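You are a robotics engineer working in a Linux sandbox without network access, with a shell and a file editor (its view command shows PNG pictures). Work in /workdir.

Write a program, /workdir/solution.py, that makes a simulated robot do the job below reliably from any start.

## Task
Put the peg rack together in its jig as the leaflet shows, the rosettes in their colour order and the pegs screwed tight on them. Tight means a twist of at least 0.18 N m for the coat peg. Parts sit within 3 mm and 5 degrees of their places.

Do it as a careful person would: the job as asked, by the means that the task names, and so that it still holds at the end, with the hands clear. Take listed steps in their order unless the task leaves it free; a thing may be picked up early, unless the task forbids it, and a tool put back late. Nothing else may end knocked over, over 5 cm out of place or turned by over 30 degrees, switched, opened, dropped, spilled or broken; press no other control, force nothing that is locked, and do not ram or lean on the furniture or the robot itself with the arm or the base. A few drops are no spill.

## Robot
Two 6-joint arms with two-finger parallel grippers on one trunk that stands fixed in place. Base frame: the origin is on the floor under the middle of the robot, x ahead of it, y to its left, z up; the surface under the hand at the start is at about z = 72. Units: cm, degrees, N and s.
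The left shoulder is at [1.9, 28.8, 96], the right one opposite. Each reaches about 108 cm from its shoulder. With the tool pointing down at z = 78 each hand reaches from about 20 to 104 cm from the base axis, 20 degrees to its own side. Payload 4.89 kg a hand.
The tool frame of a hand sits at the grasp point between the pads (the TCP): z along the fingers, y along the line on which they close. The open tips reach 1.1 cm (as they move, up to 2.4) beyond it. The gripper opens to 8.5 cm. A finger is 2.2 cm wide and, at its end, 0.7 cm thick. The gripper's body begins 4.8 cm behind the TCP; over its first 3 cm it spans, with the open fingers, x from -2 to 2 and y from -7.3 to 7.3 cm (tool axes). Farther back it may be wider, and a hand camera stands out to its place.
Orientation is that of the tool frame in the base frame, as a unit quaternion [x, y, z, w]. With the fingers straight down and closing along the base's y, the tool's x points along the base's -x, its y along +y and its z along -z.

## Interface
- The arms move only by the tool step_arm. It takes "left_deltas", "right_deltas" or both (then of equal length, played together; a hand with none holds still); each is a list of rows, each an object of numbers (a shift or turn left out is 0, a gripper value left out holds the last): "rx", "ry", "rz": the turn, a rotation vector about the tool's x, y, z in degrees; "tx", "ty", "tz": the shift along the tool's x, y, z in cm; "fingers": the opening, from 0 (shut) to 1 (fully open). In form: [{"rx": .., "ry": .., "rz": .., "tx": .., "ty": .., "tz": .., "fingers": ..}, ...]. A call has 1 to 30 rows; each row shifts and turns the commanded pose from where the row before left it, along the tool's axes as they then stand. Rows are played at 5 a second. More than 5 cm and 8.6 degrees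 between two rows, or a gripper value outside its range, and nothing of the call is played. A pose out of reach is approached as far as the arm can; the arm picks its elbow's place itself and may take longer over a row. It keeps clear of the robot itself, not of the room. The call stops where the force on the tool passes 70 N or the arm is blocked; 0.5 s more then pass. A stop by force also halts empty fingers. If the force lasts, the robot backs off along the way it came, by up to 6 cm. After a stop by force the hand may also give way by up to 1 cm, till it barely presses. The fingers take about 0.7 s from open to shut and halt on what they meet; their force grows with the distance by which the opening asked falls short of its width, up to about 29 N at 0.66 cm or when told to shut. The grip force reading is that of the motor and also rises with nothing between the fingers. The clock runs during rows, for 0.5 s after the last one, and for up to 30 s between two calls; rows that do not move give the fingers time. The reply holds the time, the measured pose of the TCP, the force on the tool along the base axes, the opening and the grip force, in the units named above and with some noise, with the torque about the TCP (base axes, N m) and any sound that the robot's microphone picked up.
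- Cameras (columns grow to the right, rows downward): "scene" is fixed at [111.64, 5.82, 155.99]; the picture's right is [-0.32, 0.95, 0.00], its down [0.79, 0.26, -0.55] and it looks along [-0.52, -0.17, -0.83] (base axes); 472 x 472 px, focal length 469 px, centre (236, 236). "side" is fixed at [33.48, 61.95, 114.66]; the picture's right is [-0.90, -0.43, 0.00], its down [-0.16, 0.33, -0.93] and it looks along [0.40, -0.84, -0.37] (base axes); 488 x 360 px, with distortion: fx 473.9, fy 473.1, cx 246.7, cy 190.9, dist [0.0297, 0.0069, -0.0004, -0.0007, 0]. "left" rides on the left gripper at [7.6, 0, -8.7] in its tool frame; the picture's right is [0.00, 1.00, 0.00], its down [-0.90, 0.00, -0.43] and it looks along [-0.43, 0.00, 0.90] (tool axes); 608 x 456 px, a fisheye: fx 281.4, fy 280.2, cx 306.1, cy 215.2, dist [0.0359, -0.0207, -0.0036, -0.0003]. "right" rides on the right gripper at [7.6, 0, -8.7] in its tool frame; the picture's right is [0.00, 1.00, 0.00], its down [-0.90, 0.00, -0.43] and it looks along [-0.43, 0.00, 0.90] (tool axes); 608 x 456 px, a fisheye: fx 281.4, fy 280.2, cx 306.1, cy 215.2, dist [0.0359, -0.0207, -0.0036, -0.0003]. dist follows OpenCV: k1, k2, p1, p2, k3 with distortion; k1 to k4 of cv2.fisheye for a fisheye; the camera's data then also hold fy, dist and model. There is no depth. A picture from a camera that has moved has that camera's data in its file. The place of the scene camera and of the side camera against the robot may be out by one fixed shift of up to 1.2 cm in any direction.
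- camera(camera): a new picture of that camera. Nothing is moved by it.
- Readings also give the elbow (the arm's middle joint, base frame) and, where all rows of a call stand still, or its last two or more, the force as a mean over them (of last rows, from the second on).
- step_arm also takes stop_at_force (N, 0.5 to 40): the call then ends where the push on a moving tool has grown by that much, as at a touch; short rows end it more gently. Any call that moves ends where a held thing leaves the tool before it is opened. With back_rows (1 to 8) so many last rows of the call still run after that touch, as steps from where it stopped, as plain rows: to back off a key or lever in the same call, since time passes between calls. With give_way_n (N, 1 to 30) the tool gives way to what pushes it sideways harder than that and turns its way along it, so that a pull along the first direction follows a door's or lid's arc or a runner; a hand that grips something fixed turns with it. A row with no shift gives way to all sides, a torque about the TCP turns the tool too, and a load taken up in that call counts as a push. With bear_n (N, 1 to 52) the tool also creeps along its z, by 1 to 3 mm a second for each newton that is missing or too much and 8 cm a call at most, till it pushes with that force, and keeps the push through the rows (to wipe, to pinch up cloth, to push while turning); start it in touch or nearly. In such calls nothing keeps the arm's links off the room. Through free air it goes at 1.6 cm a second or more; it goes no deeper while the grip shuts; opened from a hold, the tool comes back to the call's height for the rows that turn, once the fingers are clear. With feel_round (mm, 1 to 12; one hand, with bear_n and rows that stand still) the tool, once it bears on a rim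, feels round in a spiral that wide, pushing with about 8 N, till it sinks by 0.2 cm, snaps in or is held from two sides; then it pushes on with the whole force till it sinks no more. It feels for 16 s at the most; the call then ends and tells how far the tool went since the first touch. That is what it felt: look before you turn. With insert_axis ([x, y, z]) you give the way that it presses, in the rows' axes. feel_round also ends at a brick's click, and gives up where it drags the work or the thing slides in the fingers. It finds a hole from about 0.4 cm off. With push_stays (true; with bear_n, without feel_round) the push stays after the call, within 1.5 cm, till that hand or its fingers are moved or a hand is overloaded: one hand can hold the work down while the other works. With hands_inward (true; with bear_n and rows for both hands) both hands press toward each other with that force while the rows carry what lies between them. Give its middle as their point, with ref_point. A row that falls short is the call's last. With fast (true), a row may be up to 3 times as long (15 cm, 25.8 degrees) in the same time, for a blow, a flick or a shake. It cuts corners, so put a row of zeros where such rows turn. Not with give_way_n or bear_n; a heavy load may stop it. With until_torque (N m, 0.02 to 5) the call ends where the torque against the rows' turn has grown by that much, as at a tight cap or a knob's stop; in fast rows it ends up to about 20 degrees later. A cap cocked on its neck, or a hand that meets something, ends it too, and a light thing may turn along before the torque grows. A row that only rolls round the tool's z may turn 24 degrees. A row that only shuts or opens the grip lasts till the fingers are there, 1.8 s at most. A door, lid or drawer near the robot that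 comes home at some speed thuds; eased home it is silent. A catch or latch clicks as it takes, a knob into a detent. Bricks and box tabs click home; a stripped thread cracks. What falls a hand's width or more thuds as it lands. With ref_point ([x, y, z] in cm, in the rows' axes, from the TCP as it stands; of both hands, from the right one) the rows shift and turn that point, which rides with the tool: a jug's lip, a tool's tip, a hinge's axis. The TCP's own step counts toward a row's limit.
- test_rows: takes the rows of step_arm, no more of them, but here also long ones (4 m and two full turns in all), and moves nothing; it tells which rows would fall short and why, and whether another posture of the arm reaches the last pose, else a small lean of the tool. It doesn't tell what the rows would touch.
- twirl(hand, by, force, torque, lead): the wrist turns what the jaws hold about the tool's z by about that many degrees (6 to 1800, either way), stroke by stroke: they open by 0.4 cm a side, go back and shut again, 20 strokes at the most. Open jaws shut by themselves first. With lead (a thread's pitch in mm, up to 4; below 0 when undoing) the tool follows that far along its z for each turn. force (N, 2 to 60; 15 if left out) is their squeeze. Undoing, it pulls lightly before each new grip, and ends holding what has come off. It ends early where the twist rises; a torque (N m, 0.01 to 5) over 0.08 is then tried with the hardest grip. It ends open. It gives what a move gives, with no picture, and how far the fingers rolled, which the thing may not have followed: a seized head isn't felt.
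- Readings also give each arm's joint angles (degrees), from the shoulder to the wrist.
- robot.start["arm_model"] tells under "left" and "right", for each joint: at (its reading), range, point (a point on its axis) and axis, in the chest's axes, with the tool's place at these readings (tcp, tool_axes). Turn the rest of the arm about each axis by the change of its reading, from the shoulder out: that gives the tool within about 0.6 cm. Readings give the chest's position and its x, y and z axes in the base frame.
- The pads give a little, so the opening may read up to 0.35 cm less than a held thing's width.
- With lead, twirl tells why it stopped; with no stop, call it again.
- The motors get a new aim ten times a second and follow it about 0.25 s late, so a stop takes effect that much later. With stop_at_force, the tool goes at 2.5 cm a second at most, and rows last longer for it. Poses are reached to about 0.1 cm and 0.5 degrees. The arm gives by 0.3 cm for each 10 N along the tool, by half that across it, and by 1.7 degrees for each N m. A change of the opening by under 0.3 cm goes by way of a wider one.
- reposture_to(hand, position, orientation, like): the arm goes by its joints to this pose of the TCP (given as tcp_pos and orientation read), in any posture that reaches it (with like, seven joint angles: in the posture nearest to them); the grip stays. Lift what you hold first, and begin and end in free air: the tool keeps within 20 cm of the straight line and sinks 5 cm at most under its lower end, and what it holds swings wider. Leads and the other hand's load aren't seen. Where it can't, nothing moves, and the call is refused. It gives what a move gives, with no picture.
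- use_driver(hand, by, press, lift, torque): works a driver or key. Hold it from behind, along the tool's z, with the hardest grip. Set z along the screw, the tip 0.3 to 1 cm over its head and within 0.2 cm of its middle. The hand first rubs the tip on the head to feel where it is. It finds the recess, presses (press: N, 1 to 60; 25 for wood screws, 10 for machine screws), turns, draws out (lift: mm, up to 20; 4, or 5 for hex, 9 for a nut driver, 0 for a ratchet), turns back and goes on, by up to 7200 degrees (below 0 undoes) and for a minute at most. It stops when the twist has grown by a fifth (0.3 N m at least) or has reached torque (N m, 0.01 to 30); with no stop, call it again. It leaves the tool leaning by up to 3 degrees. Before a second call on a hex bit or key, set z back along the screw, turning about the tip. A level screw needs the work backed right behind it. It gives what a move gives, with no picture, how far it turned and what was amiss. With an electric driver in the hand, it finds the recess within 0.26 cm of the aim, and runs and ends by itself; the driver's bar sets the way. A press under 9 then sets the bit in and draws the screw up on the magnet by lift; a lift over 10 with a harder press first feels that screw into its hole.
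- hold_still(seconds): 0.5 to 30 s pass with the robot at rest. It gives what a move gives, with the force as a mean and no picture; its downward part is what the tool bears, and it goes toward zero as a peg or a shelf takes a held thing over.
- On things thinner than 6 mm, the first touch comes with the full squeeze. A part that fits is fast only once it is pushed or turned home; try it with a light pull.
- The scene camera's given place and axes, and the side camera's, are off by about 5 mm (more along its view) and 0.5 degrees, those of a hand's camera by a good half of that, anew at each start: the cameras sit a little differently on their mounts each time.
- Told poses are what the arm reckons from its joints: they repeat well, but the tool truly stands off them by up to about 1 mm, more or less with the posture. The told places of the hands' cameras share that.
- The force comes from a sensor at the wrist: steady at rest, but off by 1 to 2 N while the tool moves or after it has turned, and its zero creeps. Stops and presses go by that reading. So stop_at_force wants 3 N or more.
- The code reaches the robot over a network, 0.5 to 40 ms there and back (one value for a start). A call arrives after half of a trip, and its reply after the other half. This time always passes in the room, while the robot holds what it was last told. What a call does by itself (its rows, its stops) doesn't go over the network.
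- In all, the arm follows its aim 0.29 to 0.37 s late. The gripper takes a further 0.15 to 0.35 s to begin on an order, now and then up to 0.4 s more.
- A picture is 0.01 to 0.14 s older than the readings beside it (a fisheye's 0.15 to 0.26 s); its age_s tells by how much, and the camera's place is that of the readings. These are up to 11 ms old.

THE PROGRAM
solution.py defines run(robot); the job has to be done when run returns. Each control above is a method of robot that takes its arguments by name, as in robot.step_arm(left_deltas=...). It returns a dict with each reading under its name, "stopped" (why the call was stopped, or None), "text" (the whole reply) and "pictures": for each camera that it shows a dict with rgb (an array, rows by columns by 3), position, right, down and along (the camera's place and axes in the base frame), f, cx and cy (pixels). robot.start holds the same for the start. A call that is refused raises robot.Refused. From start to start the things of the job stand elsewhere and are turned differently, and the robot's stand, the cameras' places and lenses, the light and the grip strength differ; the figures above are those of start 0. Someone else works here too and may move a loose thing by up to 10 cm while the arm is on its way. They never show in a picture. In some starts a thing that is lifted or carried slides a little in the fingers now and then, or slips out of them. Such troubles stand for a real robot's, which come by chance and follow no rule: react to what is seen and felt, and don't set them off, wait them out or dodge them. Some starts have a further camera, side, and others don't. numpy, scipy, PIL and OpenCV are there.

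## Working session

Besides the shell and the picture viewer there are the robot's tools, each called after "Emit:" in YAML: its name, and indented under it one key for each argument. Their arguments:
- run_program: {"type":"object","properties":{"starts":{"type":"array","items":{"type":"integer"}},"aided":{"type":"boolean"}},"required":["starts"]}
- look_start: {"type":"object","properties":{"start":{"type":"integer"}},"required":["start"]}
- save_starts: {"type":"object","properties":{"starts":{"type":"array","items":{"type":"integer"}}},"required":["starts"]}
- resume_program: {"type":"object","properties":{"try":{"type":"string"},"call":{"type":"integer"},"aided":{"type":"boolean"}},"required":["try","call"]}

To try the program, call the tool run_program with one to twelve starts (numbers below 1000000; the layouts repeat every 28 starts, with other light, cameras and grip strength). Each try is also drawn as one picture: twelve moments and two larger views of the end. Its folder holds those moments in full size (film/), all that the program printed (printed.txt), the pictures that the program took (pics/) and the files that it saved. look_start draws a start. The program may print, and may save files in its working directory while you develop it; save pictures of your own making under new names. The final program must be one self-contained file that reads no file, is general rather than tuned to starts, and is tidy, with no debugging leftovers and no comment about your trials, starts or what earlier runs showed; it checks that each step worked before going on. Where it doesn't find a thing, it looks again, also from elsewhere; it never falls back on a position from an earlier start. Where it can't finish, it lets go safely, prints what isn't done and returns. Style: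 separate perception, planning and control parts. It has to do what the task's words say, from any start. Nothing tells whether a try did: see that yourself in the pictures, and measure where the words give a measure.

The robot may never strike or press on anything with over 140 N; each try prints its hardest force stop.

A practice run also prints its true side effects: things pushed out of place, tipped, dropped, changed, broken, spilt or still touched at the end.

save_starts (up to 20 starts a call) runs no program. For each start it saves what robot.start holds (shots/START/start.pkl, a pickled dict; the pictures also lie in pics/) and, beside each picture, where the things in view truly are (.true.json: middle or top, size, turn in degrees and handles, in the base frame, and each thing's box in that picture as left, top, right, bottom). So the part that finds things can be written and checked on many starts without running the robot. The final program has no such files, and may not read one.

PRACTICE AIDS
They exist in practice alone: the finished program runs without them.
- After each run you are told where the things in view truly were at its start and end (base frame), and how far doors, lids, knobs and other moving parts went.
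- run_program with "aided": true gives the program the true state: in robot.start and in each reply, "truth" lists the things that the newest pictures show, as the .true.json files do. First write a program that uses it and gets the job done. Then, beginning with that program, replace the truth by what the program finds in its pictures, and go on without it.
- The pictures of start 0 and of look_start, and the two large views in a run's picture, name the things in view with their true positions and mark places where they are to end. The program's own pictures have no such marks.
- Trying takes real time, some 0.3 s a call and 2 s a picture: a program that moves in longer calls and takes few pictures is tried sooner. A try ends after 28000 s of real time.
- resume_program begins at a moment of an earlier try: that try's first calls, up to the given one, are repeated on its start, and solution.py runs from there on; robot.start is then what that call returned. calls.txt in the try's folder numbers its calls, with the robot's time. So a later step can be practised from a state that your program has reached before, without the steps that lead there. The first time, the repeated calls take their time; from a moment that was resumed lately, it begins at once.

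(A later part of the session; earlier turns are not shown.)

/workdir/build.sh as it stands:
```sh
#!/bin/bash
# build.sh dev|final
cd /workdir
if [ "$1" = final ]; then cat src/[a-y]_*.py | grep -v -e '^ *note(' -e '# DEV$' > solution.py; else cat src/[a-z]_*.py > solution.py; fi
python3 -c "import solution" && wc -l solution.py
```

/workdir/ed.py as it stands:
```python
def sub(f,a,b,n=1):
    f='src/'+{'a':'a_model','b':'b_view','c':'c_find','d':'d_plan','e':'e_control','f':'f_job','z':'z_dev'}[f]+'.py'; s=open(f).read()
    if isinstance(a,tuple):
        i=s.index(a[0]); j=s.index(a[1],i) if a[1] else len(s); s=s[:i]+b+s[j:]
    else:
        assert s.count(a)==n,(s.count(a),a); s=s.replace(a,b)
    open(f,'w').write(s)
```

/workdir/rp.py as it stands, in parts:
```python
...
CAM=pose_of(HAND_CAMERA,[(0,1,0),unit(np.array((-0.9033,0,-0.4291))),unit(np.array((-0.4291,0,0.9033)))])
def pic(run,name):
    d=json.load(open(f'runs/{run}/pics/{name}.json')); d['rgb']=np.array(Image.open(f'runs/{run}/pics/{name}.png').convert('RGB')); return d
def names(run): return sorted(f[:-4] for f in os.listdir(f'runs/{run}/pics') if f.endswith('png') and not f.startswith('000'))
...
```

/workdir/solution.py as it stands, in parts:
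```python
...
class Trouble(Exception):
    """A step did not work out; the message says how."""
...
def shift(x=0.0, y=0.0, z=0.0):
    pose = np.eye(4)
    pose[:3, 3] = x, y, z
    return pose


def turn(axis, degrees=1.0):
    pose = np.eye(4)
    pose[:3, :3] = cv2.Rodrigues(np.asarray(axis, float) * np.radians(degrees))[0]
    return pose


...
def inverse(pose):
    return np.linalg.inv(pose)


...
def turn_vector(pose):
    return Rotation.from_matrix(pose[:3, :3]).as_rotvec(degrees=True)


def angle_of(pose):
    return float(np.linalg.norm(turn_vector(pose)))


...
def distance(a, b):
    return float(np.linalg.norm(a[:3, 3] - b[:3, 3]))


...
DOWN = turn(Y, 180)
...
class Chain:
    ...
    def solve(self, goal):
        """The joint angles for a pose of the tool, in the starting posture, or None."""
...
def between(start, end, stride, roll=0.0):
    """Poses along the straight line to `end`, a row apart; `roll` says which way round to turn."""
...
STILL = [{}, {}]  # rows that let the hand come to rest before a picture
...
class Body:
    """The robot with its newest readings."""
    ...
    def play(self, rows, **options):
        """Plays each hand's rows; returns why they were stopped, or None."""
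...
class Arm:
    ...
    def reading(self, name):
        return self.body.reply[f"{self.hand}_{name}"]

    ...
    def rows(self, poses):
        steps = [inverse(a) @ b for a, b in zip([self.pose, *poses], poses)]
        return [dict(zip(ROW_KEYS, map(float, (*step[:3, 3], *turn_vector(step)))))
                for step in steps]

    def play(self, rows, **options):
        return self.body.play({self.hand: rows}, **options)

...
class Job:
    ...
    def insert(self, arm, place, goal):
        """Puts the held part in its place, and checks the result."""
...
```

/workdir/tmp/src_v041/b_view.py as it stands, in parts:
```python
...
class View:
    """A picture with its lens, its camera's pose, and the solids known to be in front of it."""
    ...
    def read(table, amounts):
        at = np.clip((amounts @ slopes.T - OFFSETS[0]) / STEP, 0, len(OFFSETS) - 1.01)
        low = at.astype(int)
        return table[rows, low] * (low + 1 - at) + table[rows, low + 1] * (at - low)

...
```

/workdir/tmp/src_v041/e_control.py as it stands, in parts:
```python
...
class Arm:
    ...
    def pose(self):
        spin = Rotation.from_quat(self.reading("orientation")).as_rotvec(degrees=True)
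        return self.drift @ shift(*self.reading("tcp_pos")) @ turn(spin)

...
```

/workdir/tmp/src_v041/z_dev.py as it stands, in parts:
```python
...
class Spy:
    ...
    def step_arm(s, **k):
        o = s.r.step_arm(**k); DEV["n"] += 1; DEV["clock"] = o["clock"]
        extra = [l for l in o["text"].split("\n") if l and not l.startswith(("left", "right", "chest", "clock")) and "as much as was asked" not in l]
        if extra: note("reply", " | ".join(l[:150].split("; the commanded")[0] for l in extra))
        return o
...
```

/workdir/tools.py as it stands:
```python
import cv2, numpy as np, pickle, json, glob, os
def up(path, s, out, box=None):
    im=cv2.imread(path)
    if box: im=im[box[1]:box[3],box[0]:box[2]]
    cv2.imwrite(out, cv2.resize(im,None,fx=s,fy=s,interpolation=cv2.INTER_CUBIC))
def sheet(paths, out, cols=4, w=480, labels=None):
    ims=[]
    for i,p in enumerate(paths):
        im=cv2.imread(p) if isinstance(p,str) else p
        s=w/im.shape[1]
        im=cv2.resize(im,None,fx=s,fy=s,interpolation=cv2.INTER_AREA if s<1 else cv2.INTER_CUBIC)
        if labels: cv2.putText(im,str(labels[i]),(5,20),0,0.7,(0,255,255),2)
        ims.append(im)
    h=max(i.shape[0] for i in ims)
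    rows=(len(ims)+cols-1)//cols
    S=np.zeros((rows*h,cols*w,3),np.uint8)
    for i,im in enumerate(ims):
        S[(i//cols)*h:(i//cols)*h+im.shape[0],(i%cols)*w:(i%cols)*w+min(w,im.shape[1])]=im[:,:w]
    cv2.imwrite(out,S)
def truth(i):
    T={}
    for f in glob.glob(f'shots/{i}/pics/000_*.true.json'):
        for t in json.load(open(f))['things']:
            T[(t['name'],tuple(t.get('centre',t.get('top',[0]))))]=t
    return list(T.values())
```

View /workdir/tmp/s1051.png

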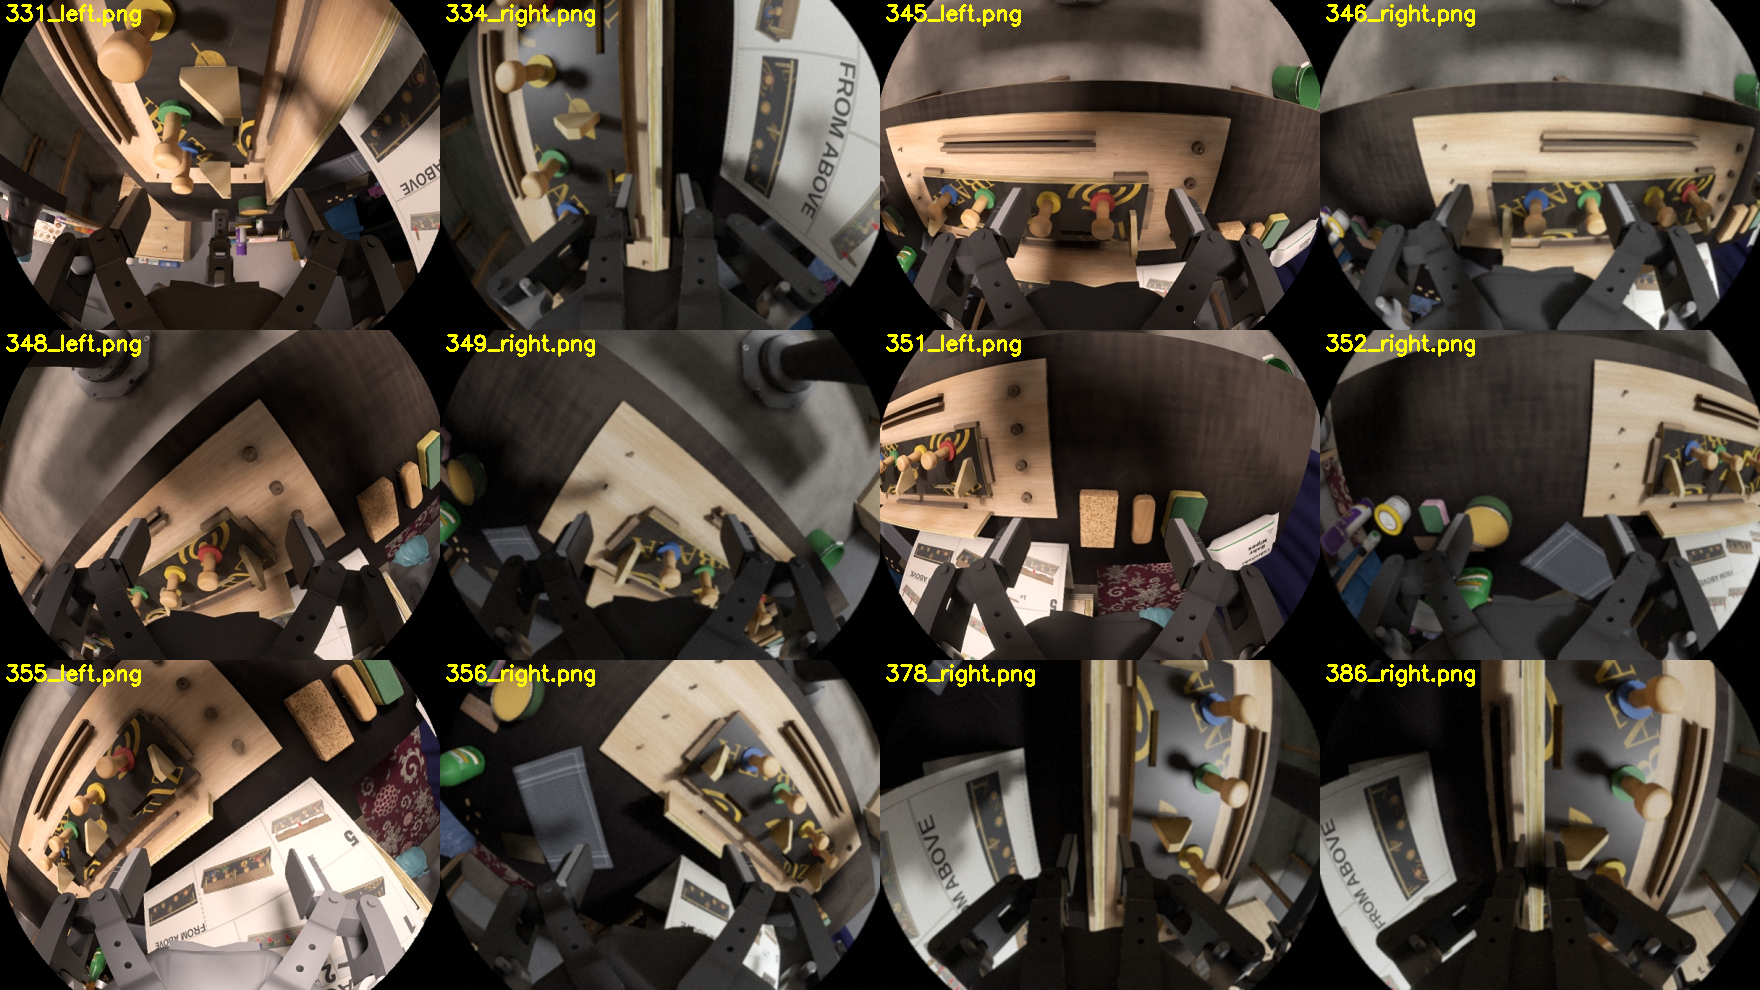

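```bash
cd /workdir && python3 - <<'E'
import sys
sys.path.insert(0,'.')
from ed import sub
sub('e', '''        return way[len(near):]''', '''        return near[-1:] + way[len(near):]  # the hand may still lag behind the last pose''')
sub('e', '''            self.reply = self.robot.step_arm(**deltas, **options)
''', '''            try:
                self.reply = self.robot.step_arm(**deltas, **options)
            except self.robot.Refused as refusal:
                raise Trouble(f"a move was refused ({refusal})") from refusal
''')
E
./build.sh final && grep -cE "note\(|DEV|open\(|truth" solution.py; awk 'length>100' solution.py | wc -l; cp solution.py tmp/solution_v043.py; rm -rf tmp/src_v043; cp -r src tmp/src_v043
python3 - <<'E'
# largest row that `between` can make, over random pairs of poses
from solution import *
rng=np.random.default_rng(1); worst=[0,0]
for _ in range(3000):
    a=shift(*rng.uniform(-20,20,3))@turn(Z,rng.uniform(-180,180))@turn(Y,rng.uniform(-70,70))@DOWN
    b=shift(*(a[:3,3]+rng.normal(0,rng.choice([1,20]),3)))@turn(Z,rng.uniform(-180,180))@turn(Y,rng.uniform(-70,70))@DOWN
    roll=turn_vector(inverse(a)@b)[2]+rng.normal(0,25)+rng.choice([0,0,360,-360])
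    w=[a]+between(a,b,4.0,roll)
    for p,q in zip(w,w[1:]): worst=[max(worst[0],distance(p,q)),max(worst[1],angle_of(inverse(p)@q))]
print(worst)
E
```

```text
1992 solution.py
0
0
[3.9999576698060664, 8.199814289928021]
```

Emit:
run_program:
  starts: [1066,1070,1071,1072,1073,1074,1075,1076]

```text
start 1066: the program ran to its end; ended at 648 s after 322 calls; force stops 0; side effects: none; picture: runs/043_start1066/film.png
truly, at the start (base frame, cm): red rosette middle [79.5, 29.0, 74.3], turned -90.0 degrees; yellow rosette middle [67.5, 29.0, 74.3], turned -90.0 degrees; green rosette middle [85.5, 29.0, 74.3], turned -90.0 degrees; blue rosette middle [73.5, 29.0, 74.3], turned -90.0 degrees; shelf bracket middle [66.5, 11.0, 76.5], turned -90.0 degrees; shelf bracket middle [66.5, 2.0, 76.5], turned -90.0 degrees; shelf bracket middle [66.5, -7.0, 76.5], turned -90.0 degrees; rack shelf middle [88.3, 2.0, 77.1], turned -90.0 degrees; coat peg middle [88.2, -28.7, 75.7], turned 81.0 degrees; coat peg middle [71.4, -27.6, 75.7], turned -56.0 degrees; coat peg middle [62.1, -26.8, 74.8], turned -109.0 degrees; coat peg middle [84.5, -39.1, 74.8], turned 42.0 degrees; sanding block middle [90.0, 41.5, 73.5], turned -2.0 degrees; small scrubbing brush middle [89.5, 49.3, 73.7], turned 2.0 degrees; sponge middle [89.5, 57.2, 73.6]; rack jig middle [76.5, 2.0, 73.3], turned -90.0 degrees
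truly, at the end (base frame, cm): red rosette middle [75.7, 15.4, 75.1], turned -91.0 degrees; yellow rosette middle [75.7, 7.4, 75.1], turned -90.0 degrees; green rosette middle [75.7, -3.6, 75.1], turned -91.0 degrees; blue rosette middle [75.8, -11.5, 75.1], turned -90.0 degrees; shelf bracket middle [79.6, 19.9, 76.9], turned 0.0 degrees; shelf bracket middle [79.7, 1.9, 76.9], turned 0.0 degrees; shelf bracket middle [79.7, -16.1, 76.9], turned 0.0 degrees; rack shelf middle [82.6, 2.0, 77.5], turned -90.0 degrees; coat peg middle [75.7, -3.6, 78.3], turned 66.0 degrees; coat peg middle [75.7, 7.4, 78.3], turned -73.0 degrees; coat peg middle [75.7, 15.4, 78.3], turned -126.0 degrees; coat peg middle [75.7, -11.6, 78.3], turned 30.0 degrees; sanding block middle [90.0, 41.5, 73.5], turned -2.0 degrees; small scrubbing brush middle [89.5, 49.3, 73.7], turned 2.0 degrees; tin of wax middle [90.5, -48.0, 74.0], turned -90.0 degrees; rack back middle [78.5, 1.9, 74.7], turned -90.0 degrees
A peg is screwed on with 0.26 N m.
A peg is screwed on with 0.28 N m.
A peg is screwed on with 0.26 N m.
A peg is screwed on with 0.26 N m.
The rack is assembled.

start 1070: the program ran to its end; ended at 600 s after 308 calls; force stops 0; side effects: none; picture: runs/043_start1070/film.png
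truly, at the start (base frame, cm): red rosette middle [64.5, 34.0, 74.3], turned -90.0 degrees; yellow rosette middle [52.5, 34.0, 74.3], turned -90.0 degrees; green rosette middle [70.5, 34.0, 74.3], turned -90.0 degrees; blue rosette middle [58.5, 34.0, 74.3], turned -90.0 degrees; shelf bracket middle [51.5, 16.0, 76.5], turned -90.0 degrees; shelf bracket middle [51.5, 7.0, 76.5], turned -90.0 degrees; shelf bracket middle [51.5, -2.0, 76.5], turned -90.0 degrees; rack shelf middle [73.3, 7.0, 77.1], turned -90.0 degrees; coat peg middle [47.8, -25.8, 74.8], turned -118.0 degrees; coat peg middle [55.1, -19.5, 75.7], turned -105.0 degrees; coat peg middle [48.3, -13.7, 75.7], turned 28.0 degrees; coat peg middle [71.9, -24.0, 75.7], turned 38.0 degrees; rack back middle [63.5, 7.0, 74.7], turned -90.0 degrees; rack jig middle [61.5, 7.0, 73.3], turned -90.0 degrees; sanding block middle [75.0, 46.5, 73.5], turned -2.0 degrees; small scrubbing brush middle [74.5, 54.3, 73.7], turned 2.0 degrees
truly, at the end (base frame, cm): red rosette middle [60.8, 20.6, 75.1], turned -90.0 degrees; yellow rosette middle [60.8, 12.5, 75.1], turned -90.0 degrees; green rosette middle [60.8, 1.5, 75.1], turned -90.0 degrees; blue rosette middle [60.8, -6.4, 75.1], turned -90.0 degrees; shelf bracket middle [64.8, 25.0, 76.9], turned 0.0 degrees; shelf bracket middle [64.8, 7.0, 76.9], turned 0.0 degrees; shelf bracket middle [64.8, -11.0, 76.9], turned 0.0 degrees; rack shelf middle [67.7, 7.0, 77.5], turned -90.0 degrees; coat peg middle [60.8, -6.5, 78.3], turned -133.0 degrees; coat peg middle [60.8, 12.5, 78.3], turned -119.0 degrees; coat peg middle [60.8, 20.5, 78.3], turned 14.0 degrees; coat peg middle [60.8, 1.5, 78.3], turned 23.0 degrees; sanding block middle [75.0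, 46.5, 73.5], turned -2.0 degrees; small scrubbing brush middle [74.5, 54.3, 73.7], turned 2.0 degrees; tin of wax middle [75.5, -43.0, 74.0], turned -90.0 degrees; rack back middle [63.6, 7.0, 74.7], turned -90.0 degrees
truly, parts that move: mist button slides from 0 (shut) to 5 (open) mm: -0 at the start, -0 to -0 on the way, -0 at the end
A peg is screwed on with 0.28 N m.
A peg is screwed on with 0.28 N m.
A peg is screwed on with 0.28 N m.
A peg is screwed on with 0.28 N m.
The rack is assembled.

start 1071: the program ran to its end; ended at 655 s after 328 calls; force stops 0; side effects: none; picture: runs/043_start1071/film.png
truly, at the start (base frame, cm): red rosette middle [84.5, 34.0, 74.3], turned -90.0 degrees; yellow rosette middle [72.5, 34.0, 74.3], turned -90.0 degrees; green rosette middle [90.5, 34.0, 74.3], turned -90.0 degrees; blue rosette middle [78.5, 34.0, 74.3], turned -90.0 degrees; shelf bracket middle [71.5, 16.0, 76.5], turned -90.0 degrees; shelf bracket middle [71.5, 7.0, 76.5], turned -90.0 degrees; shelf bracket middle [71.5, -2.0, 76.5], turned -90.0 degrees; rack shelf middle [93.3, 7.0, 77.1], turned -90.0 degrees; coat peg middle [72.7, -12.9, 75.7], turned -164.0 degrees; coat peg middle [87.8, -15.8, 75.7], turned -175.0 degrees; coat peg middle [81.9, -19.9, 75.7], turned 46.0 degrees; coat peg middle [89.5, -22.1, 75.7], turned -151.0 degrees; rack back middle [83.5, 7.0, 74.7], turned -90.0 degrees; rack jig middle [81.5, 7.0, 73.3], turned -90.0 degrees
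truly, at the end (base frame, cm): red rosette middle [80.8, 20.4, 75.1], turned -90.0 degrees; yellow rosette middle [80.8, 12.4, 75.1], turned -90.0 degrees; green rosette middle [80.7, 1.5, 75.1], turned -91.0 degrees; blue rosette middle [80.8, -6.6, 75.1], turned -90.0 degrees; shelf bracket middle [84.7, 25.0, 76.9], turned 0.0 degrees; shelf bracket middle [84.7, 7.0, 76.9], turned 0.0 degrees; shelf bracket middle [84.7, -11.1, 76.9], turned 0.0 degrees; rack shelf middle [87.7, 7.0, 77.5], turned -90.0 degrees; coat peg middle [80.7, 20.5, 78.3], turned -176.0 degrees; coat peg middle [80.7, 1.5, 78.3], turned 170.0 degrees; coat peg middle [80.7, 12.5, 78.3], turned 30.0 degrees; coat peg middle [80.7, -6.5, 78.3], turned -166.0 degrees; sanding block middle [95.0, 46.5, 73.5], turned -2.0 degrees; small scrubbing brush middle [94.5, 54.3, 73.7], turned 2.0 degrees; tin of wax middle [95.5, -43.0, 74.0], turned -90.0 degrees; rack back middle [83.5, 7.0, 74.7], turned -90.0 degrees
truly, parts that move: mist button slides from 0 (shut) to 5 (open) mm: -0 at the start, -0 to -0 on the way, -0 at the end
A peg is screwed on with 0.28 N m.
A peg is screwed on with 0.28 N m.
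A peg is screwed on with 0.28 N m.
A peg is screwed on with 0.28 N m.
The rack is assembled.

start 1072: the program ran to its end; ended at 611 s after 311 calls; force stops 0; side effects: none; picture: runs/043_start1072/film.png
truly, at the start (base frame, cm): red rosette middle [69.5, 24.0, 74.3], turned -90.0 degrees; yellow rosette middle [57.5, 24.0, 74.3], turned -90.0 degrees; green rosette middle [75.5, 24.0, 74.3], turned -90.0 degrees; blue rosette middle [63.5, 24.0, 74.3], turned -90.0 degrees; shelf bracket middle [56.5, 6.0, 76.5], turned -90.0 degrees; shelf bracket middle [56.5, -3.0, 76.5], turned -90.0 degrees; shelf bracket middle [56.5, -12.0, 76.5], turned -90.0 degrees; rack shelf middle [78.3, -3.0, 77.1], turned -90.0 degrees; coat peg middle [57.8, -22.4, 75.7], turned -147.0 degrees; coat peg middle [59.4, -30.9, 75.7], turned -105.0 degrees; coat peg middle [60.3, -36.0, 74.8], turned 26.0 degrees; coat peg middle [78.6, -27.7, 75.7], turned 21.0 degrees; sanding block middle [80.0, 36.5, 73.5], turned -2.0 degrees; small scrubbing brush middle [79.5, 44.3, 73.7], turned 2.0 degrees; sponge middle [79.5, 52.2, 73.6]; mist button middle [103.7, 28.3, 96.6], slid to -0.0 (shut 0.0, open 0.5)
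truly, at the end (base frame, cm): red rosette middle [65.9, 10.5, 75.1], turned -90.0 degrees; yellow rosette middle [65.9, 2.5, 75.1], turned -90.0 degrees; green rosette middle [65.9, -8.5, 75.1], turned -90.0 degrees; blue rosette middle [65.8, -16.4, 75.1], turned -90.0 degrees; shelf bracket middle [69.8, 15.1, 76.9], turned 0.0 degrees; shelf bracket middle [69.8, -20.9, 76.9], turned 0.0 degrees; shelf bracket middle [69.8, -3.0, 76.9], turned 0.0 degrees; rack shelf middle [72.8, -2.9, 77.5], turned -90.0 degrees; coat peg middle [65.8, 10.5, 78.3], turned -151.0 degrees; coat peg middle [65.8, 2.5, 78.3], turned -75.0 degrees; coat peg middle [65.8, -8.5, 78.3], turned 11.0 degrees; coat peg middle [65.8, -16.5, 78.3], turned 52.0 degrees; sanding block middle [80.0, 36.5, 73.5], turned -2.0 degrees; small scrubbing brush middle [79.5, 44.3, 73.7], turned 2.0 degrees; tin of wax middle [80.5, -53.0, 74.0], turned -90.0 degrees; rack back middle [68.6, -3.0, 74.7], turned -90.0 degrees
truly, parts that move: mist button slides from 0 (shut) to 5 (open) mm: -0 at the start, -0 to -0 on the way, -0 at the end
A peg is screwed on with 0.28 N m.
A peg is screwed on with 0.28 N m.
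A peg is screwed on with 0.28 N m.
A peg is screwed on with 0.28 N m.
The rack is assembled.

start 1073: the program ran to its end; ended at 748 s after 364 calls; force stops 0; side effects: none; picture: runs/043_start1073/film.png
truly, at the start (base frame, cm): red rosette middle [74.5, 29.0, 74.3], turned -90.0 degrees; yellow rosette middle [62.5, 29.0, 74.3], turned -90.0 degrees; green rosette middle [80.5, 29.0, 74.3], turned -90.0 degrees; blue rosette middle [68.5, 29.0, 74.3], turned -90.0 degrees; shelf bracket middle [61.5, 11.0, 76.5], turned -90.0 degrees; shelf bracket middle [61.5, 2.0, 76.5], turned -90.0 degrees; shelf bracket middle [61.5, -7.0, 76.5], turned -90.0 degrees; rack shelf middle [83.3, 2.0, 77.1], turned -90.0 degrees; coat peg middle [61.8, -32.9, 73.2], turned 6.0 degrees; coat peg middle [64.0, -15.9, 75.7], turned 10.0 degrees; coat peg middle [80.8, -21.6, 75.7], turned -180.0 degrees; coat peg middle [91.8, -22.1, 74.8], turned -19.0 degrees; rack back middle [73.5, 2.0, 74.7], turned -90.0 degrees; small scrubbing brush middle [84.5, 49.3, 73.7], turned 2.0 degrees; rack jig middle [71.5, 2.0, 73.3], turned -90.0 degrees; sanding block middle [85.0, 41.5, 73.5], turned -2.0 degrees
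truly, at the end (base frame, cm): red rosette middle [70.7, 15.5, 75.1], turned -90.0 degrees; yellow rosette middle [70.6, 7.5, 75.1], turned -89.0 degrees; green rosette middle [70.7, -3.5, 75.1], turned -90.0 degrees; blue rosette middle [70.7, -11.4, 75.1], turned -90.0 degrees; shelf bracket middle [74.7, 20.0, 76.9], turned 0.0 degrees; shelf bracket middle [74.7, 2.0, 76.9], turned 0.0 degrees; shelf bracket middle [74.6, -16.0, 76.9], turned 1.0 degrees; rack shelf middle [77.6, 2.0, 77.5], turned -90.0 degrees; coat peg middle [70.6, -11.5, 78.3], turned -132.0 degrees; coat peg middle [70.7, 15.5, 78.3], turned 11.0 degrees; coat peg middle [70.7, 7.5, 78.3], turned 133.0 degrees; coat peg middle [70.6, -3.5, 78.3], turned -36.0 degrees; sanding block middle [85.0, 41.5, 73.5], turned -2.0 degrees; small scrubbing brush middle [84.5, 49.3, 73.7], turned 2.0 degrees; tin of wax middle [85.5, -48.0, 74.0], turned -90.0 degrees; rack back middle [73.4, 2.0, 74.7], turned -90.0 degrees
truly, parts that move: mist button slides from 0 (shut) to 5 (open) mm: -0 at the start, -0 to -0 on the way, -0 at the end
A peg is screwed on with 0.26 N m.
A peg is screwed on with 0.24 N m.
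A peg is screwed on with 0.24 N m.
A peg is screwed on with 0.24 N m.
The rack is assembled.

start 1074: the program ran to its end; ended at 755 s after 374 calls; force stops 0; side effects: none; picture: runs/043_start1074/film.png
truly, at the start (base frame, cm): red rosette middle [69.5, 24.0, 74.3], turned -90.0 degrees; yellow rosette middle [57.5, 24.0, 74.3], turned -90.0 degrees; green rosette middle [75.5, 24.0, 74.3], turned -90.0 degrees; blue rosette middle [63.5, 24.0, 74.3], turned -90.0 degrees; shelf bracket middle [56.5, 6.0, 76.5], turned -90.0 degrees; shelf bracket middle [56.5, -3.0, 76.5], turned -90.0 degrees; shelf bracket middle [56.5, -12.0, 76.5], turned -90.0 degrees; rack shelf middle [78.3, -3.0, 77.1], turned -90.0 degrees; coat peg middle [71.5, -37.8, 73.2], turned 6.0 degrees; coat peg middle [61.2, -34.8, 75.7], turned 16.0 degrees; coat peg middle [57.6, -22.0, 75.7], turned 73.0 degrees; coat peg middle [79.0, -39.5, 74.8], turned 146.0 degrees; rack back middle [68.5, -3.0, 74.7], turned -90.0 degrees; sanding block middle [80.0, 36.5, 73.5], turned -2.0 degrees; rack jig middle [66.5, -3.0, 73.3], turned -90.0 degrees; small scrubbing brush middle [79.5, 44.3, 73.7], turned 2.0 degrees
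truly, at the end (base frame, cm): red rosette middle [65.8, 10.4, 75.1], turned -90.0 degrees; yellow rosette middle [65.8, 2.5, 75.1], turned -92.0 degrees; green rosette middle [65.7, -8.5, 75.1], turned -90.0 degrees; blue rosette middle [65.8, -16.5, 75.1], turned -90.0 degrees; shelf bracket middle [69.8, 14.9, 76.9], turned 0.0 degrees; shelf bracket middle [69.7, -21.1, 76.9], turned 0.0 degrees; shelf bracket middle [69.7, -3.1, 76.9], turned 0.0 degrees; rack shelf middle [72.7, -3.1, 77.5], turned -90.0 degrees; coat peg middle [65.7, -16.5, 78.3], turned -76.0 degrees; coat peg middle [65.8, 2.5, 78.3], turned 4.0 degrees; coat peg middle [65.8, 10.5, 78.3], turned 56.0 degrees; coat peg middle [65.7, -8.5, 78.3], turned 130.0 degrees; sanding block middle [80.0, 36.5, 73.5], turned -2.0 degrees; small scrubbing brush middle [79.5, 44.3, 73.7], turned 2.0 degrees; tin of wax middle [80.5, -53.0, 74.0], turned -90.0 degrees; rack back middle [68.6, -3.0, 74.7], turned -90.0 degrees
truly, parts that move: spray cleaner trigger turns from 0 (shut) to 20 (open) degrees: -0 at the start, -0 to -0 on the way, -0 at the end
A peg is screwed on with 0.28 N m.
A peg is screwed on with 0.26 N m.
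A peg is screwed on with 0.28 N m.
Trouble: the peg is caught on something.
A peg is screwed on with 0.28 N m.
The rack is assembled.

start 1075: the program ran to its end; ended at 667 s after 326 calls; force stops 0; side effects: none; picture: runs/043_start1075/film.png
truly, at the start (base frame, cm): red rosette middle [69.5, 29.0, 74.3], turned -90.0 degrees; yellow rosette middle [57.5, 29.0, 74.3], turned -90.0 degrees; green rosette middle [75.5, 29.0, 74.3], turned -90.0 degrees; blue rosette middle [63.5, 29.0, 74.3], turned -90.0 degrees; shelf bracket middle [56.5, 11.0, 76.5], turned -90.0 degrees; shelf bracket middle [56.5, 2.0, 76.5], turned -90.0 degrees; shelf bracket middle [56.5, -7.0, 76.5], turned -90.0 degrees; rack shelf middle [78.3, 2.0, 77.1], turned -90.0 degrees; coat peg middle [75.9, -26.3, 75.7], turned -1.0 degrees; coat peg middle [59.2, -32.8, 73.2], turned 12.0 degrees; coat peg middle [65.3, -22.4, 75.7], turned -70.0 degrees; coat peg middle [78.4, -21.5, 75.7], turned -46.0 degrees; sanding block middle [80.0, 41.5, 73.5], turned -2.0 degrees; small scrubbing brush middle [79.5, 49.3, 73.7], turned 2.0 degrees; rack leaflet middle [90.9, 8.2, 86.2], turned -86.0 degrees; sponge middle [79.5, 57.2, 73.6]
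truly, at the end (base frame, cm): red rosette middle [65.8, 15.5, 75.1], turned -89.0 degrees; yellow rosette middle [65.8, 7.4, 75.1], turned -90.0 degrees; green rosette middle [65.7, -3.5, 75.1], turned -90.0 degrees; blue rosette middle [65.7, -11.6, 75.1], turned -90.0 degrees; shelf bracket middle [69.7, 20.0, 76.9], turned 0.0 degrees; shelf bracket middle [69.7, 2.0, 76.9], turned 0.0 degrees; shelf bracket middle [69.7, -16.1, 76.9], turned 0.0 degrees; rack shelf middle [72.7, 2.0, 77.5], turned -90.0 degrees; coat peg middle [65.7, 7.5, 78.3], turned -47.0 degrees; coat peg middle [65.7, -11.5, 78.3], turned -44.0 degrees; coat peg middle [65.7, 15.5, 78.3], turned -87.0 degrees; coat peg middle [65.7, -3.5, 78.3], turned 12.0 degrees; sanding block middle [80.0, 41.5, 73.5], turned -2.0 degrees; small scrubbing brush middle [79.5, 49.3, 73.7], turned 2.0 degrees; tin of wax middle [80.5, -48.0, 74.0], turned -90.0 degrees; rack back middle [68.5, 2.0, 74.7], turned -90.0 degrees
A peg is screwed on with 0.28 N m.
A peg is screwed on with 0.28 N m.
A peg is screwed on with 0.28 N m.
A peg is screwed on with 0.28 N m.
The rack is assembled.

start 1076: the program ran to its end; ended at 665 s after 331 calls; force stops 0; side effects: none; picture: runs/043_start1076/film.png
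truly, at the start (base frame, cm): red rosette middle [64.5, 29.0, 74.3], turned -90.0 degrees; yellow rosette middle [52.5, 29.0, 74.3], turned -90.0 degrees; green rosette middle [70.5, 29.0, 74.3], turned -90.0 degrees; blue rosette middle [58.5, 29.0, 74.3], turned -90.0 degrees; shelf bracket middle [51.5, 11.0, 76.5], turned -90.0 degrees; shelf bracket middle [51.5, 2.0, 76.5], turned -90.0 degrees; shelf bracket middle [51.5, -7.0, 76.5], turned -90.0 degrees; rack shelf middle [73.3, 2.0, 77.1], turned -90.0 degrees; coat peg middle [44.9, -32.6, 73.2], turned 0.0 degrees; coat peg middle [51.4, -19.8, 75.7], turned -100.0 degrees; coat peg middle [47.1, 0.2, 74.8], turned 81.0 degrees; coat peg middle [72.4, -29.3, 75.7], turned -154.0 degrees; sanding block middle [75.0, 41.5, 73.5], turned -2.0 degrees; small scrubbing brush middle [74.5, 49.3, 73.7], turned 2.0 degrees; sponge middle [74.5, 57.2, 73.6]; mist button middle [98.7, 33.3, 96.6], slid to -0.0 (shut 0.0, open 0.5)
truly, at the end (base frame, cm): red rosette middle [60.6, 15.4, 75.1], turned -90.0 degrees; yellow rosette middle [60.7, 7.4, 75.1], turned -90.0 degrees; green rosette middle [60.7, -3.6, 75.1], turned -90.0 degrees; blue rosette middle [60.7, -11.6, 75.1], turned -90.0 degrees; shelf bracket middle [64.7, 19.9, 76.9], turned 0.0 degrees; shelf bracket middle [64.7, -16.1, 76.9], turned 0.0 degrees; shelf bracket middle [64.7, 2.0, 76.9], turned 0.0 degrees; rack shelf middle [67.6, 1.9, 77.5], turned -90.0 degrees; coat peg middle [60.7, -11.6, 78.3], turned -35.0 degrees; coat peg middle [60.7, 7.4, 78.3], turned -114.0 degrees; coat peg middle [60.7, 15.4, 78.3], turned 66.0 degrees; coat peg middle [60.7, -3.6, 78.3], turned -171.0 degrees; sanding block middle [75.0, 41.5,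 73.5], turned -2.0 degrees; small scrubbing brush middle [74.5, 49.3, 73.7], turned 2.0 degrees; tin of wax middle [75.5, -48.0, 74.0], turned -90.0 degrees; rack back middle [63.5, 1.9, 74.7], turned -90.0 degrees
truly, parts that move: mist button slides from 0 (shut) to 5 (open) mm: -0 at the start, -0 to -0 on the way, -0 at the end
A peg is screwed on with 0.28 N m.
A peg is screwed on with 0.26 N m.
A peg is screwed on with 0.28 N m.
A peg is screwed on with 0.26 N m.
The rack is assembled.
```

```bash
cd /workdir && python3 - <<'E'
exec(open('rp.py').read())
run='043_start1074'
L=[l.split() for l in open(f'runs/{run}/calls.txt')]
N=names(run); k=0; prev=0
rack=shift(68.5,-3,74.7)
for l in L:
    n,t=int(l[0]),float(l[1])
    if l[3]=='camera':
        if 205<n<275:
            T=inverse(rack)@View(pic(run,N[k])).pose@inverse(CAM)
            print('\n',n,N[k],T[:3,3].round(1),T[:3,2].round(2),end=' | ')
        k+=1
    elif 205<n<275: print(f'{n}:{t-prev:.1f}',end=' ')
    prev=t
E
```

```text
 206 240_right [  3.1 -36.8   5.6] [ 0.    0.25 -0.97] | 207:1.2 208:2.0 209:1.5 210:1.3 211:3.4 212:2.1 213:2.5 214:2.8 215:2.7 216:1.3 217:1.0 218:1.3 219:2.3 
 220 255_right [ -1.1 -27.7  14.1] [ 0.  0. -1.] | 221:1.8 
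 222 257_right [  7.9 -20.6  13.9] [ 0.  0. -1.] | 223:1.9 
 224 259_right [  7.9 -34.7  14.1] [ 0.   -0.01 -1.  ] | 225:12.4 226:1.6 
 227 263_right [  4.9 -28.    6.4] [ 0.04  0.02 -1.  ] | 228:1.2 229:2.1 230:1.5 231:1.2 232:1.8 233:2.3 234:1.3 
 235 271_right [-10.5 -22.5   2.7] [ 0.05 -0.   -1.  ] | 
 236 272_left [-10.6  -0.   12. ] [-0.   -0.59 -0.81] | 237:1.1 238:2.2 239:2.4 
 240 276_right [-10.5 -22.5   6.3] [ 0.07 -0.01 -1.  ] | 241:1.2 242:1.1 243:2.2 244:1.9 
 245 281_right [-14.  -22.4   6.3] [ 0.55  0.   -0.83] | 246:1.3 247:2.0 248:2.0 249:1.2 250:2.7 251:2.3 252:1.5 
 253 290_right [ -6.6 -23.9   5.5] [-0.76 -0.01 -0.65] | 
 254 291_left [-6.7  0.  12. ] [ 0.   -0.59 -0.81] | 255:1.1 256:1.3 257:1.5 
 258 295_right [ -6.7 -24.    5.1] [-0.77 -0.   -0.64] | 
 259 296_left [-11.8   0.   12. ] [ 0.12 -0.58 -0.81] | 260:1.0 261:2.1 262:2.7 
 263 300_right [ -6.7 -24.    9. ] [-0.76  0.   -0.65] | 264:1.4 265:0.9 266:1.5 267:2.4 
 268 306_right [ -7.6 -24.    9.4] [ 0. -0. -1.] | 269:1.2 270:2.1 271:1.4 272:1.3 273:1.9 274:1.9 
```

```bash
cd /workdir && python3 - <<'E'
import sys,glob
sys.path.insert(0,'.')
import tools
ps=[f'runs/043_start1074/pics/{n}.png' for n in '240_right 255_right 257_right 263_right 271_right 281_right'.split()]
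tools.sheet(ps,'tmp/s1074.png',3,560,[p.split('/')[-1] for p in ps])
E
grep -h "transfer" runs/*start1018/notes.txt runs/*_start10/notes.txt 2>/dev/null | grep peg | cut -c1-220 | tail -8
```

```text
(no output)
```

View /workdir/tmp/s1074.png

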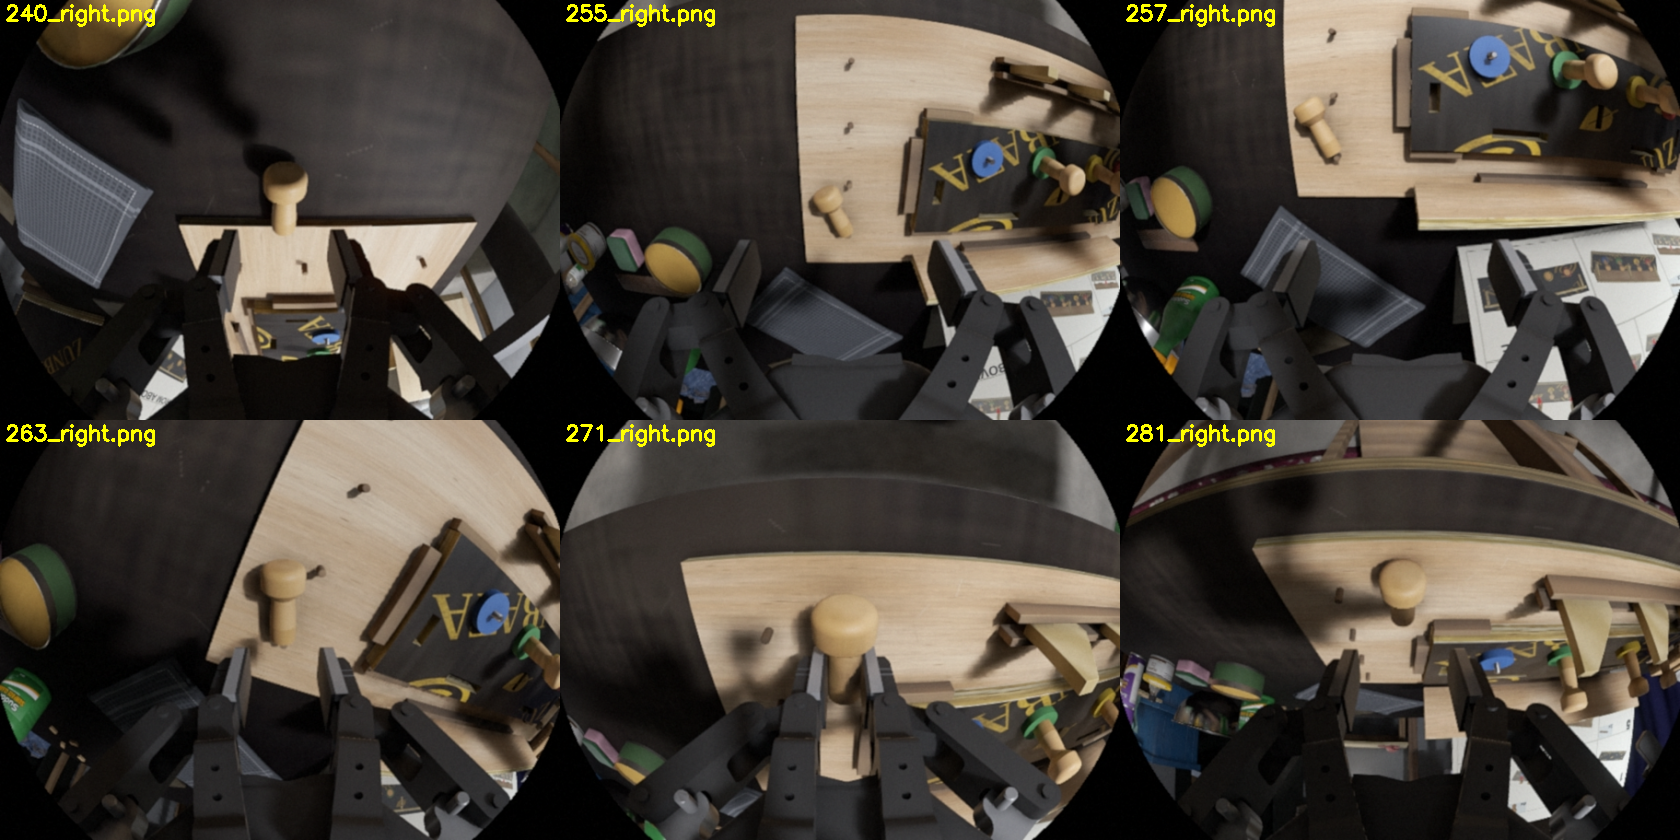

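```bash
cd /workdir && cp tmp/solution_v043.py solution.py && cat >> solution.py <<'E'


def run(robot):
    body = Body(robot); arm = body.arms["right"]; out = []
    home = shift(62, -30, 100)
    def go(end):
        a, b = arm.chain.solve(arm.pose), arm.chain.solve(end)
        return between(arm.pose, end, 3.0, arm.chain.roll_sign * (b[-1] - a[-1]))
    for count in (3, 14):
        for yaw, lean, yaw2, lean2 in ((90, -15, 0, 50), (0, 0, 120, 0), (-60, 30, 60, -40), (90, -15, 180, -50), (0, -50, 0, 50)):
            arm.play(arm.rows(go(home @ turn(Z, yaw) @ turn(Y, lean) @ DOWN)) + STILL)
            f0, p0 = np.array(arm.reading("contact_force")), arm.pose
            s = arm.play(arm.rows(go(home @ shift(-4, 3, 0) @ turn(Z, yaw2) @ turn(Y, lean2) @ DOWN)[:count]), stop_at_force=5)
            out.append(f"{angle_of(inverse(p0) @ arm.pose):.0f}:{np.linalg.norm(arm.reading('contact_force') - f0):.1f}{' STOP' if s else ''}")
    print(" | ".join(out))
E
```

```text
(no output)
```

Emit:
run_program:
  starts: [1074,1051,1066]
  aided: true

```text
start 1074: the program ran to its end; ended at 57 s after 20 calls; force stops 0; side effects: none; picture: runs/044_start1074/film.png
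truly, at the start (base frame, cm): red rosette middle [69.5, 24.0, 74.3], turned -90.0 degrees; yellow rosette middle [57.5, 24.0, 74.3], turned -90.0 degrees; green rosette middle [75.5, 24.0, 74.3], turned -90.0 degrees; blue rosette middle [63.5, 24.0, 74.3], turned -90.0 degrees; shelf bracket middle [56.5, 6.0, 76.5], turned -90.0 degrees; shelf bracket middle [56.5, -3.0, 76.5], turned -90.0 degrees; shelf bracket middle [56.5, -12.0, 76.5], turned -90.0 degrees; rack shelf middle [78.3, -3.0, 77.1], turned -90.0 degrees; coat peg middle [71.5, -37.8, 73.2], turned 6.0 degrees; coat peg middle [61.2, -34.8, 75.7], turned 16.0 degrees; coat peg middle [57.6, -22.0, 75.7], turned 73.0 degrees; coat peg middle [79.0, -39.5, 74.8], turned 146.0 degrees; rack back middle [68.5, -3.0, 74.7], turned -90.0 degrees; sanding block middle [80.0, 36.5, 73.5], turned -2.0 degrees; rack jig middle [66.5, -3.0, 73.3], turned -90.0 degrees; small scrubbing brush middle [79.5, 44.3, 73.7], turned 2.0 degrees
truly, at the end (base frame, cm): red rosette middle [69.5, 24.0, 74.3], turned -90.0 degrees; yellow rosette middle [57.5, 24.0, 74.3], turned -90.0 degrees; green rosette middle [75.5, 24.0, 74.3], turned -90.0 degrees; blue rosette middle [63.5, 24.0, 74.3], turned -90.0 degrees; shelf bracket middle [56.5, 6.0, 76.5], turned -90.0 degrees; shelf bracket middle [56.5, -3.0, 76.5], turned -90.0 degrees; shelf bracket middle [56.5, -12.0, 76.5], turned -90.0 degrees; rack shelf middle [78.3, -3.0, 77.1], turned -90.0 degrees; coat peg middle [71.5, -37.8, 73.2], turned 6.0 degrees; coat peg middle [61.2, -34.8, 75.7], turned 16.0 degrees; coat peg middle [57.6, -22.0, 75.7], turned 73.0 degrees; coat peg middle [79.0, -39.5, 74.8], turned 146.0 degrees; sanding block middle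 [80.0, 36.5, 73.5], turned -2.0 degrees; rack back middle [68.5, -3.0, 74.7], turned -90.0 degrees; rack jig middle [66.5, -3.0, 73.3], turned -90.0 degrees; small scrubbing brush middle [79.5, 44.3, 73.7], turned 2.0 degrees
24:12.5 | 24:13.1 | 24:10.6 | 24:16.9 | 23:7.8 | 48:14.7 STOP | 48:15.7 STOP | 48:13.5 STOP | 92:16.7 | 94:11.6 STOP

start 1051: the program ran to its end; ended at 61 s after 20 calls; force stops 0; side effects: none; picture: runs/044_start1051/film.png
truly, at the start (base frame, cm): red rosette middle [74.5, 24.0, 74.3], turned -90.0 degrees; yellow rosette middle [62.5, 24.0, 74.3], turned -90.0 degrees; green rosette middle [80.5, 24.0, 74.3], turned -90.0 degrees; blue rosette middle [68.5, 24.0, 74.3], turned -90.0 degrees; shelf bracket middle [61.5, 6.0, 76.5], turned -90.0 degrees; shelf bracket middle [61.5, -3.0, 76.5], turned -90.0 degrees; shelf bracket middle [61.5, -12.0, 76.5], turned -90.0 degrees; rack shelf middle [83.3, -3.0, 77.1], turned -90.0 degrees; coat peg middle [69.7, -30.8, 75.7], turned -156.0 degrees; coat peg middle [60.3, -24.3, 75.7], turned -8.0 degrees; coat peg middle [74.5, -30.0, 75.7], turned -90.0 degrees; coat peg middle [81.0, -34.5, 75.7], turned 146.0 degrees; rack back middle [73.5, -3.0, 74.7], turned -90.0 degrees; rack jig middle [71.5, -3.0, 73.3], turned -90.0 degrees; tin of wax middle [85.5, -53.0, 74.0], turned -90.0 degrees
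truly, at the end (base frame, cm): red rosette middle [74.5, 24.0, 74.3], turned -90.0 degrees; yellow rosette middle [62.5, 24.0, 74.3], turned -90.0 degrees; green rosette middle [80.5, 24.0, 74.3], turned -90.0 degrees; blue rosette middle [68.5, 24.0, 74.3], turned -90.0 degrees; shelf bracket middle [61.5, 6.0, 76.5], turned -90.0 degrees; shelf bracket middle [61.5, -3.0, 76.5], turned -90.0 degrees; shelf bracket middle [61.5, -12.0, 76.5], turned -90.0 degrees; rack shelf middle [83.3, -3.0, 77.1], turned -90.0 degrees; coat peg middle [69.7, -30.8, 75.7], turned -156.0 degrees; coat peg middle [60.3, -24.3, 75.7], turned -8.0 degrees; coat peg middle [74.5, -30.0, 75.7], turned -90.0 degrees; coat peg middle [81.0, -34.5, 75.7], turned 146.0 degrees; rack back middle [73.5, -3.0, 74.7], turned -90.0 degrees; rack jig middle [71.5, -3.0, 73.3], turned -90.0 degrees
24:3.8 | 24:4.1 | 23:3.3 | 25:5.8 | 23:3.9 | 106:4.8 STOP | 112:5.3 | 107:8.0 STOP | 92:6.0 | 99:6.7 STOP

start 1066: the program ran to its end; ended at 61 s after 20 calls; force stops 0; side effects: none; picture: runs/044_start1066/film.png
truly, at the start (base frame, cm): red rosette middle [79.5, 29.0, 74.3], turned -90.0 degrees; yellow rosette middle [67.5, 29.0, 74.3], turned -90.0 degrees; green rosette middle [85.5, 29.0, 74.3], turned -90.0 degrees; blue rosette middle [73.5, 29.0, 74.3], turned -90.0 degrees; shelf bracket middle [66.5, 11.0, 76.5], turned -90.0 degrees; shelf bracket middle [66.5, 2.0, 76.5], turned -90.0 degrees; shelf bracket middle [66.5, -7.0, 76.5], turned -90.0 degrees; rack shelf middle [88.3, 2.0, 77.1], turned -90.0 degrees; coat peg middle [88.2, -28.7, 75.7], turned 81.0 degrees; coat peg middle [71.4, -27.6, 75.7], turned -56.0 degrees; coat peg middle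 [62.1, -26.8, 74.8], turned -109.0 degrees; coat peg middle [84.5, -39.1, 74.8], turned 42.0 degrees; sanding block middle [90.0, 41.5, 73.5], turned -2.0 degrees; small scrubbing brush middle [89.5, 49.3, 73.7], turned 2.0 degrees; sponge middle [89.5, 57.2, 73.6]; rack jig middle [76.5, 2.0, 73.3], turned -90.0 degrees
truly, at the end (base frame, cm): red rosette middle [79.5, 29.0, 74.3], turned -90.0 degrees; yellow rosette middle [67.5, 29.0, 74.3], turned -90.0 degrees; green rosette middle [85.5, 29.0, 74.3], turned -90.0 degrees; blue rosette middle [73.5, 29.0, 74.3], turned -90.0 degrees; shelf bracket middle [66.5, 11.0, 76.5], turned -90.0 degrees; shelf bracket middle [66.5, 2.0, 76.5], turned -90.0 degrees; shelf bracket middle [66.5, -7.0, 76.5], turned -90.0 degrees; rack shelf middle [88.3, 2.0, 77.1], turned -90.0 degrees; coat peg middle [88.2, -28.7, 75.7], turned 81.0 degrees; coat peg middle [71.4, -27.6, 75.7], turned -56.0 degrees; coat peg middle [62.1, -26.8, 74.8], turned -109.0 degrees; coat peg middle [84.5, -39.1, 74.8], turned 42.0 degrees; sanding block middle [90.0, 41.5, 73.5], turned -2.0 degrees; small scrubbing brush middle [89.5, 49.3, 73.7], turned 2.0 degrees; sponge middle [89.5, 57.2, 73.6]; rack back middle [78.5, 2.0, 74.7], turned -90.0 degrees
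24:3.2 | 24:3.1 | 23:3.3 | 24:4.9 | 23:5.8 | 107:5.4 | 107:6.2 STOP | 109:5.2 | 91:6.5 | 100:7.5
```

```bash
cd /workdir && python3 - <<'E'
import sys
sys.path.insert(0,'.')
from ed import sub
sub('e', '''        start = self.pose
        near = list(itertools.takewhile(lambda pose: np.hypot(*(pose - start)[:2, 3]) < 4.5, way))
''', '''        def close(pose):  # a longer turn upsets the reading of the force
            return (np.hypot(*(pose - self.pose)[:2, 3]) < 4.5
                    and angle_of(inverse(self.pose) @ pose) < 17)

        near = list(itertools.takewhile(close, way))
''')
E
./build.sh final && grep -cE "note\(|DEV|open\(|truth" solution.py; awk 'length>100' solution.py | wc -l; grep -c "^def run" solution.py; grep -n "def ease_off" -A12 solution.py; cp solution.py tmp/solution_v045.py; rm -rf tmp/src_v045; cp -r src tmp/src_v045
```

```text
1995 solution.py
0
0
1
1430:    def ease_off(self, way):
1431-        """Feels along the start of a way whether the held part is free; returns the rest of it."""
1432-        def close(pose):  # a longer turn upsets the reading of the force
1433-            return (np.hypot(*(pose - self.pose)[:2, 3]) < 4.5
1434-                    and angle_of(inverse(self.pose) @ pose) < 17)
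1435-
1436-        near = list(itertools.takewhile(close, way))
1437-        if self.play(self.rows(near), stop_at_force=5):
1438-            raise Trouble(f"the {self.load} is caught on something")
1439-        return near[-1:] + way[len(near):]  # the hand may still lag behind the last pose
1440-
1441-    def height_over(self, goal):
1442-        return self.load.pose[2, 3] - goal[2, 3]
```

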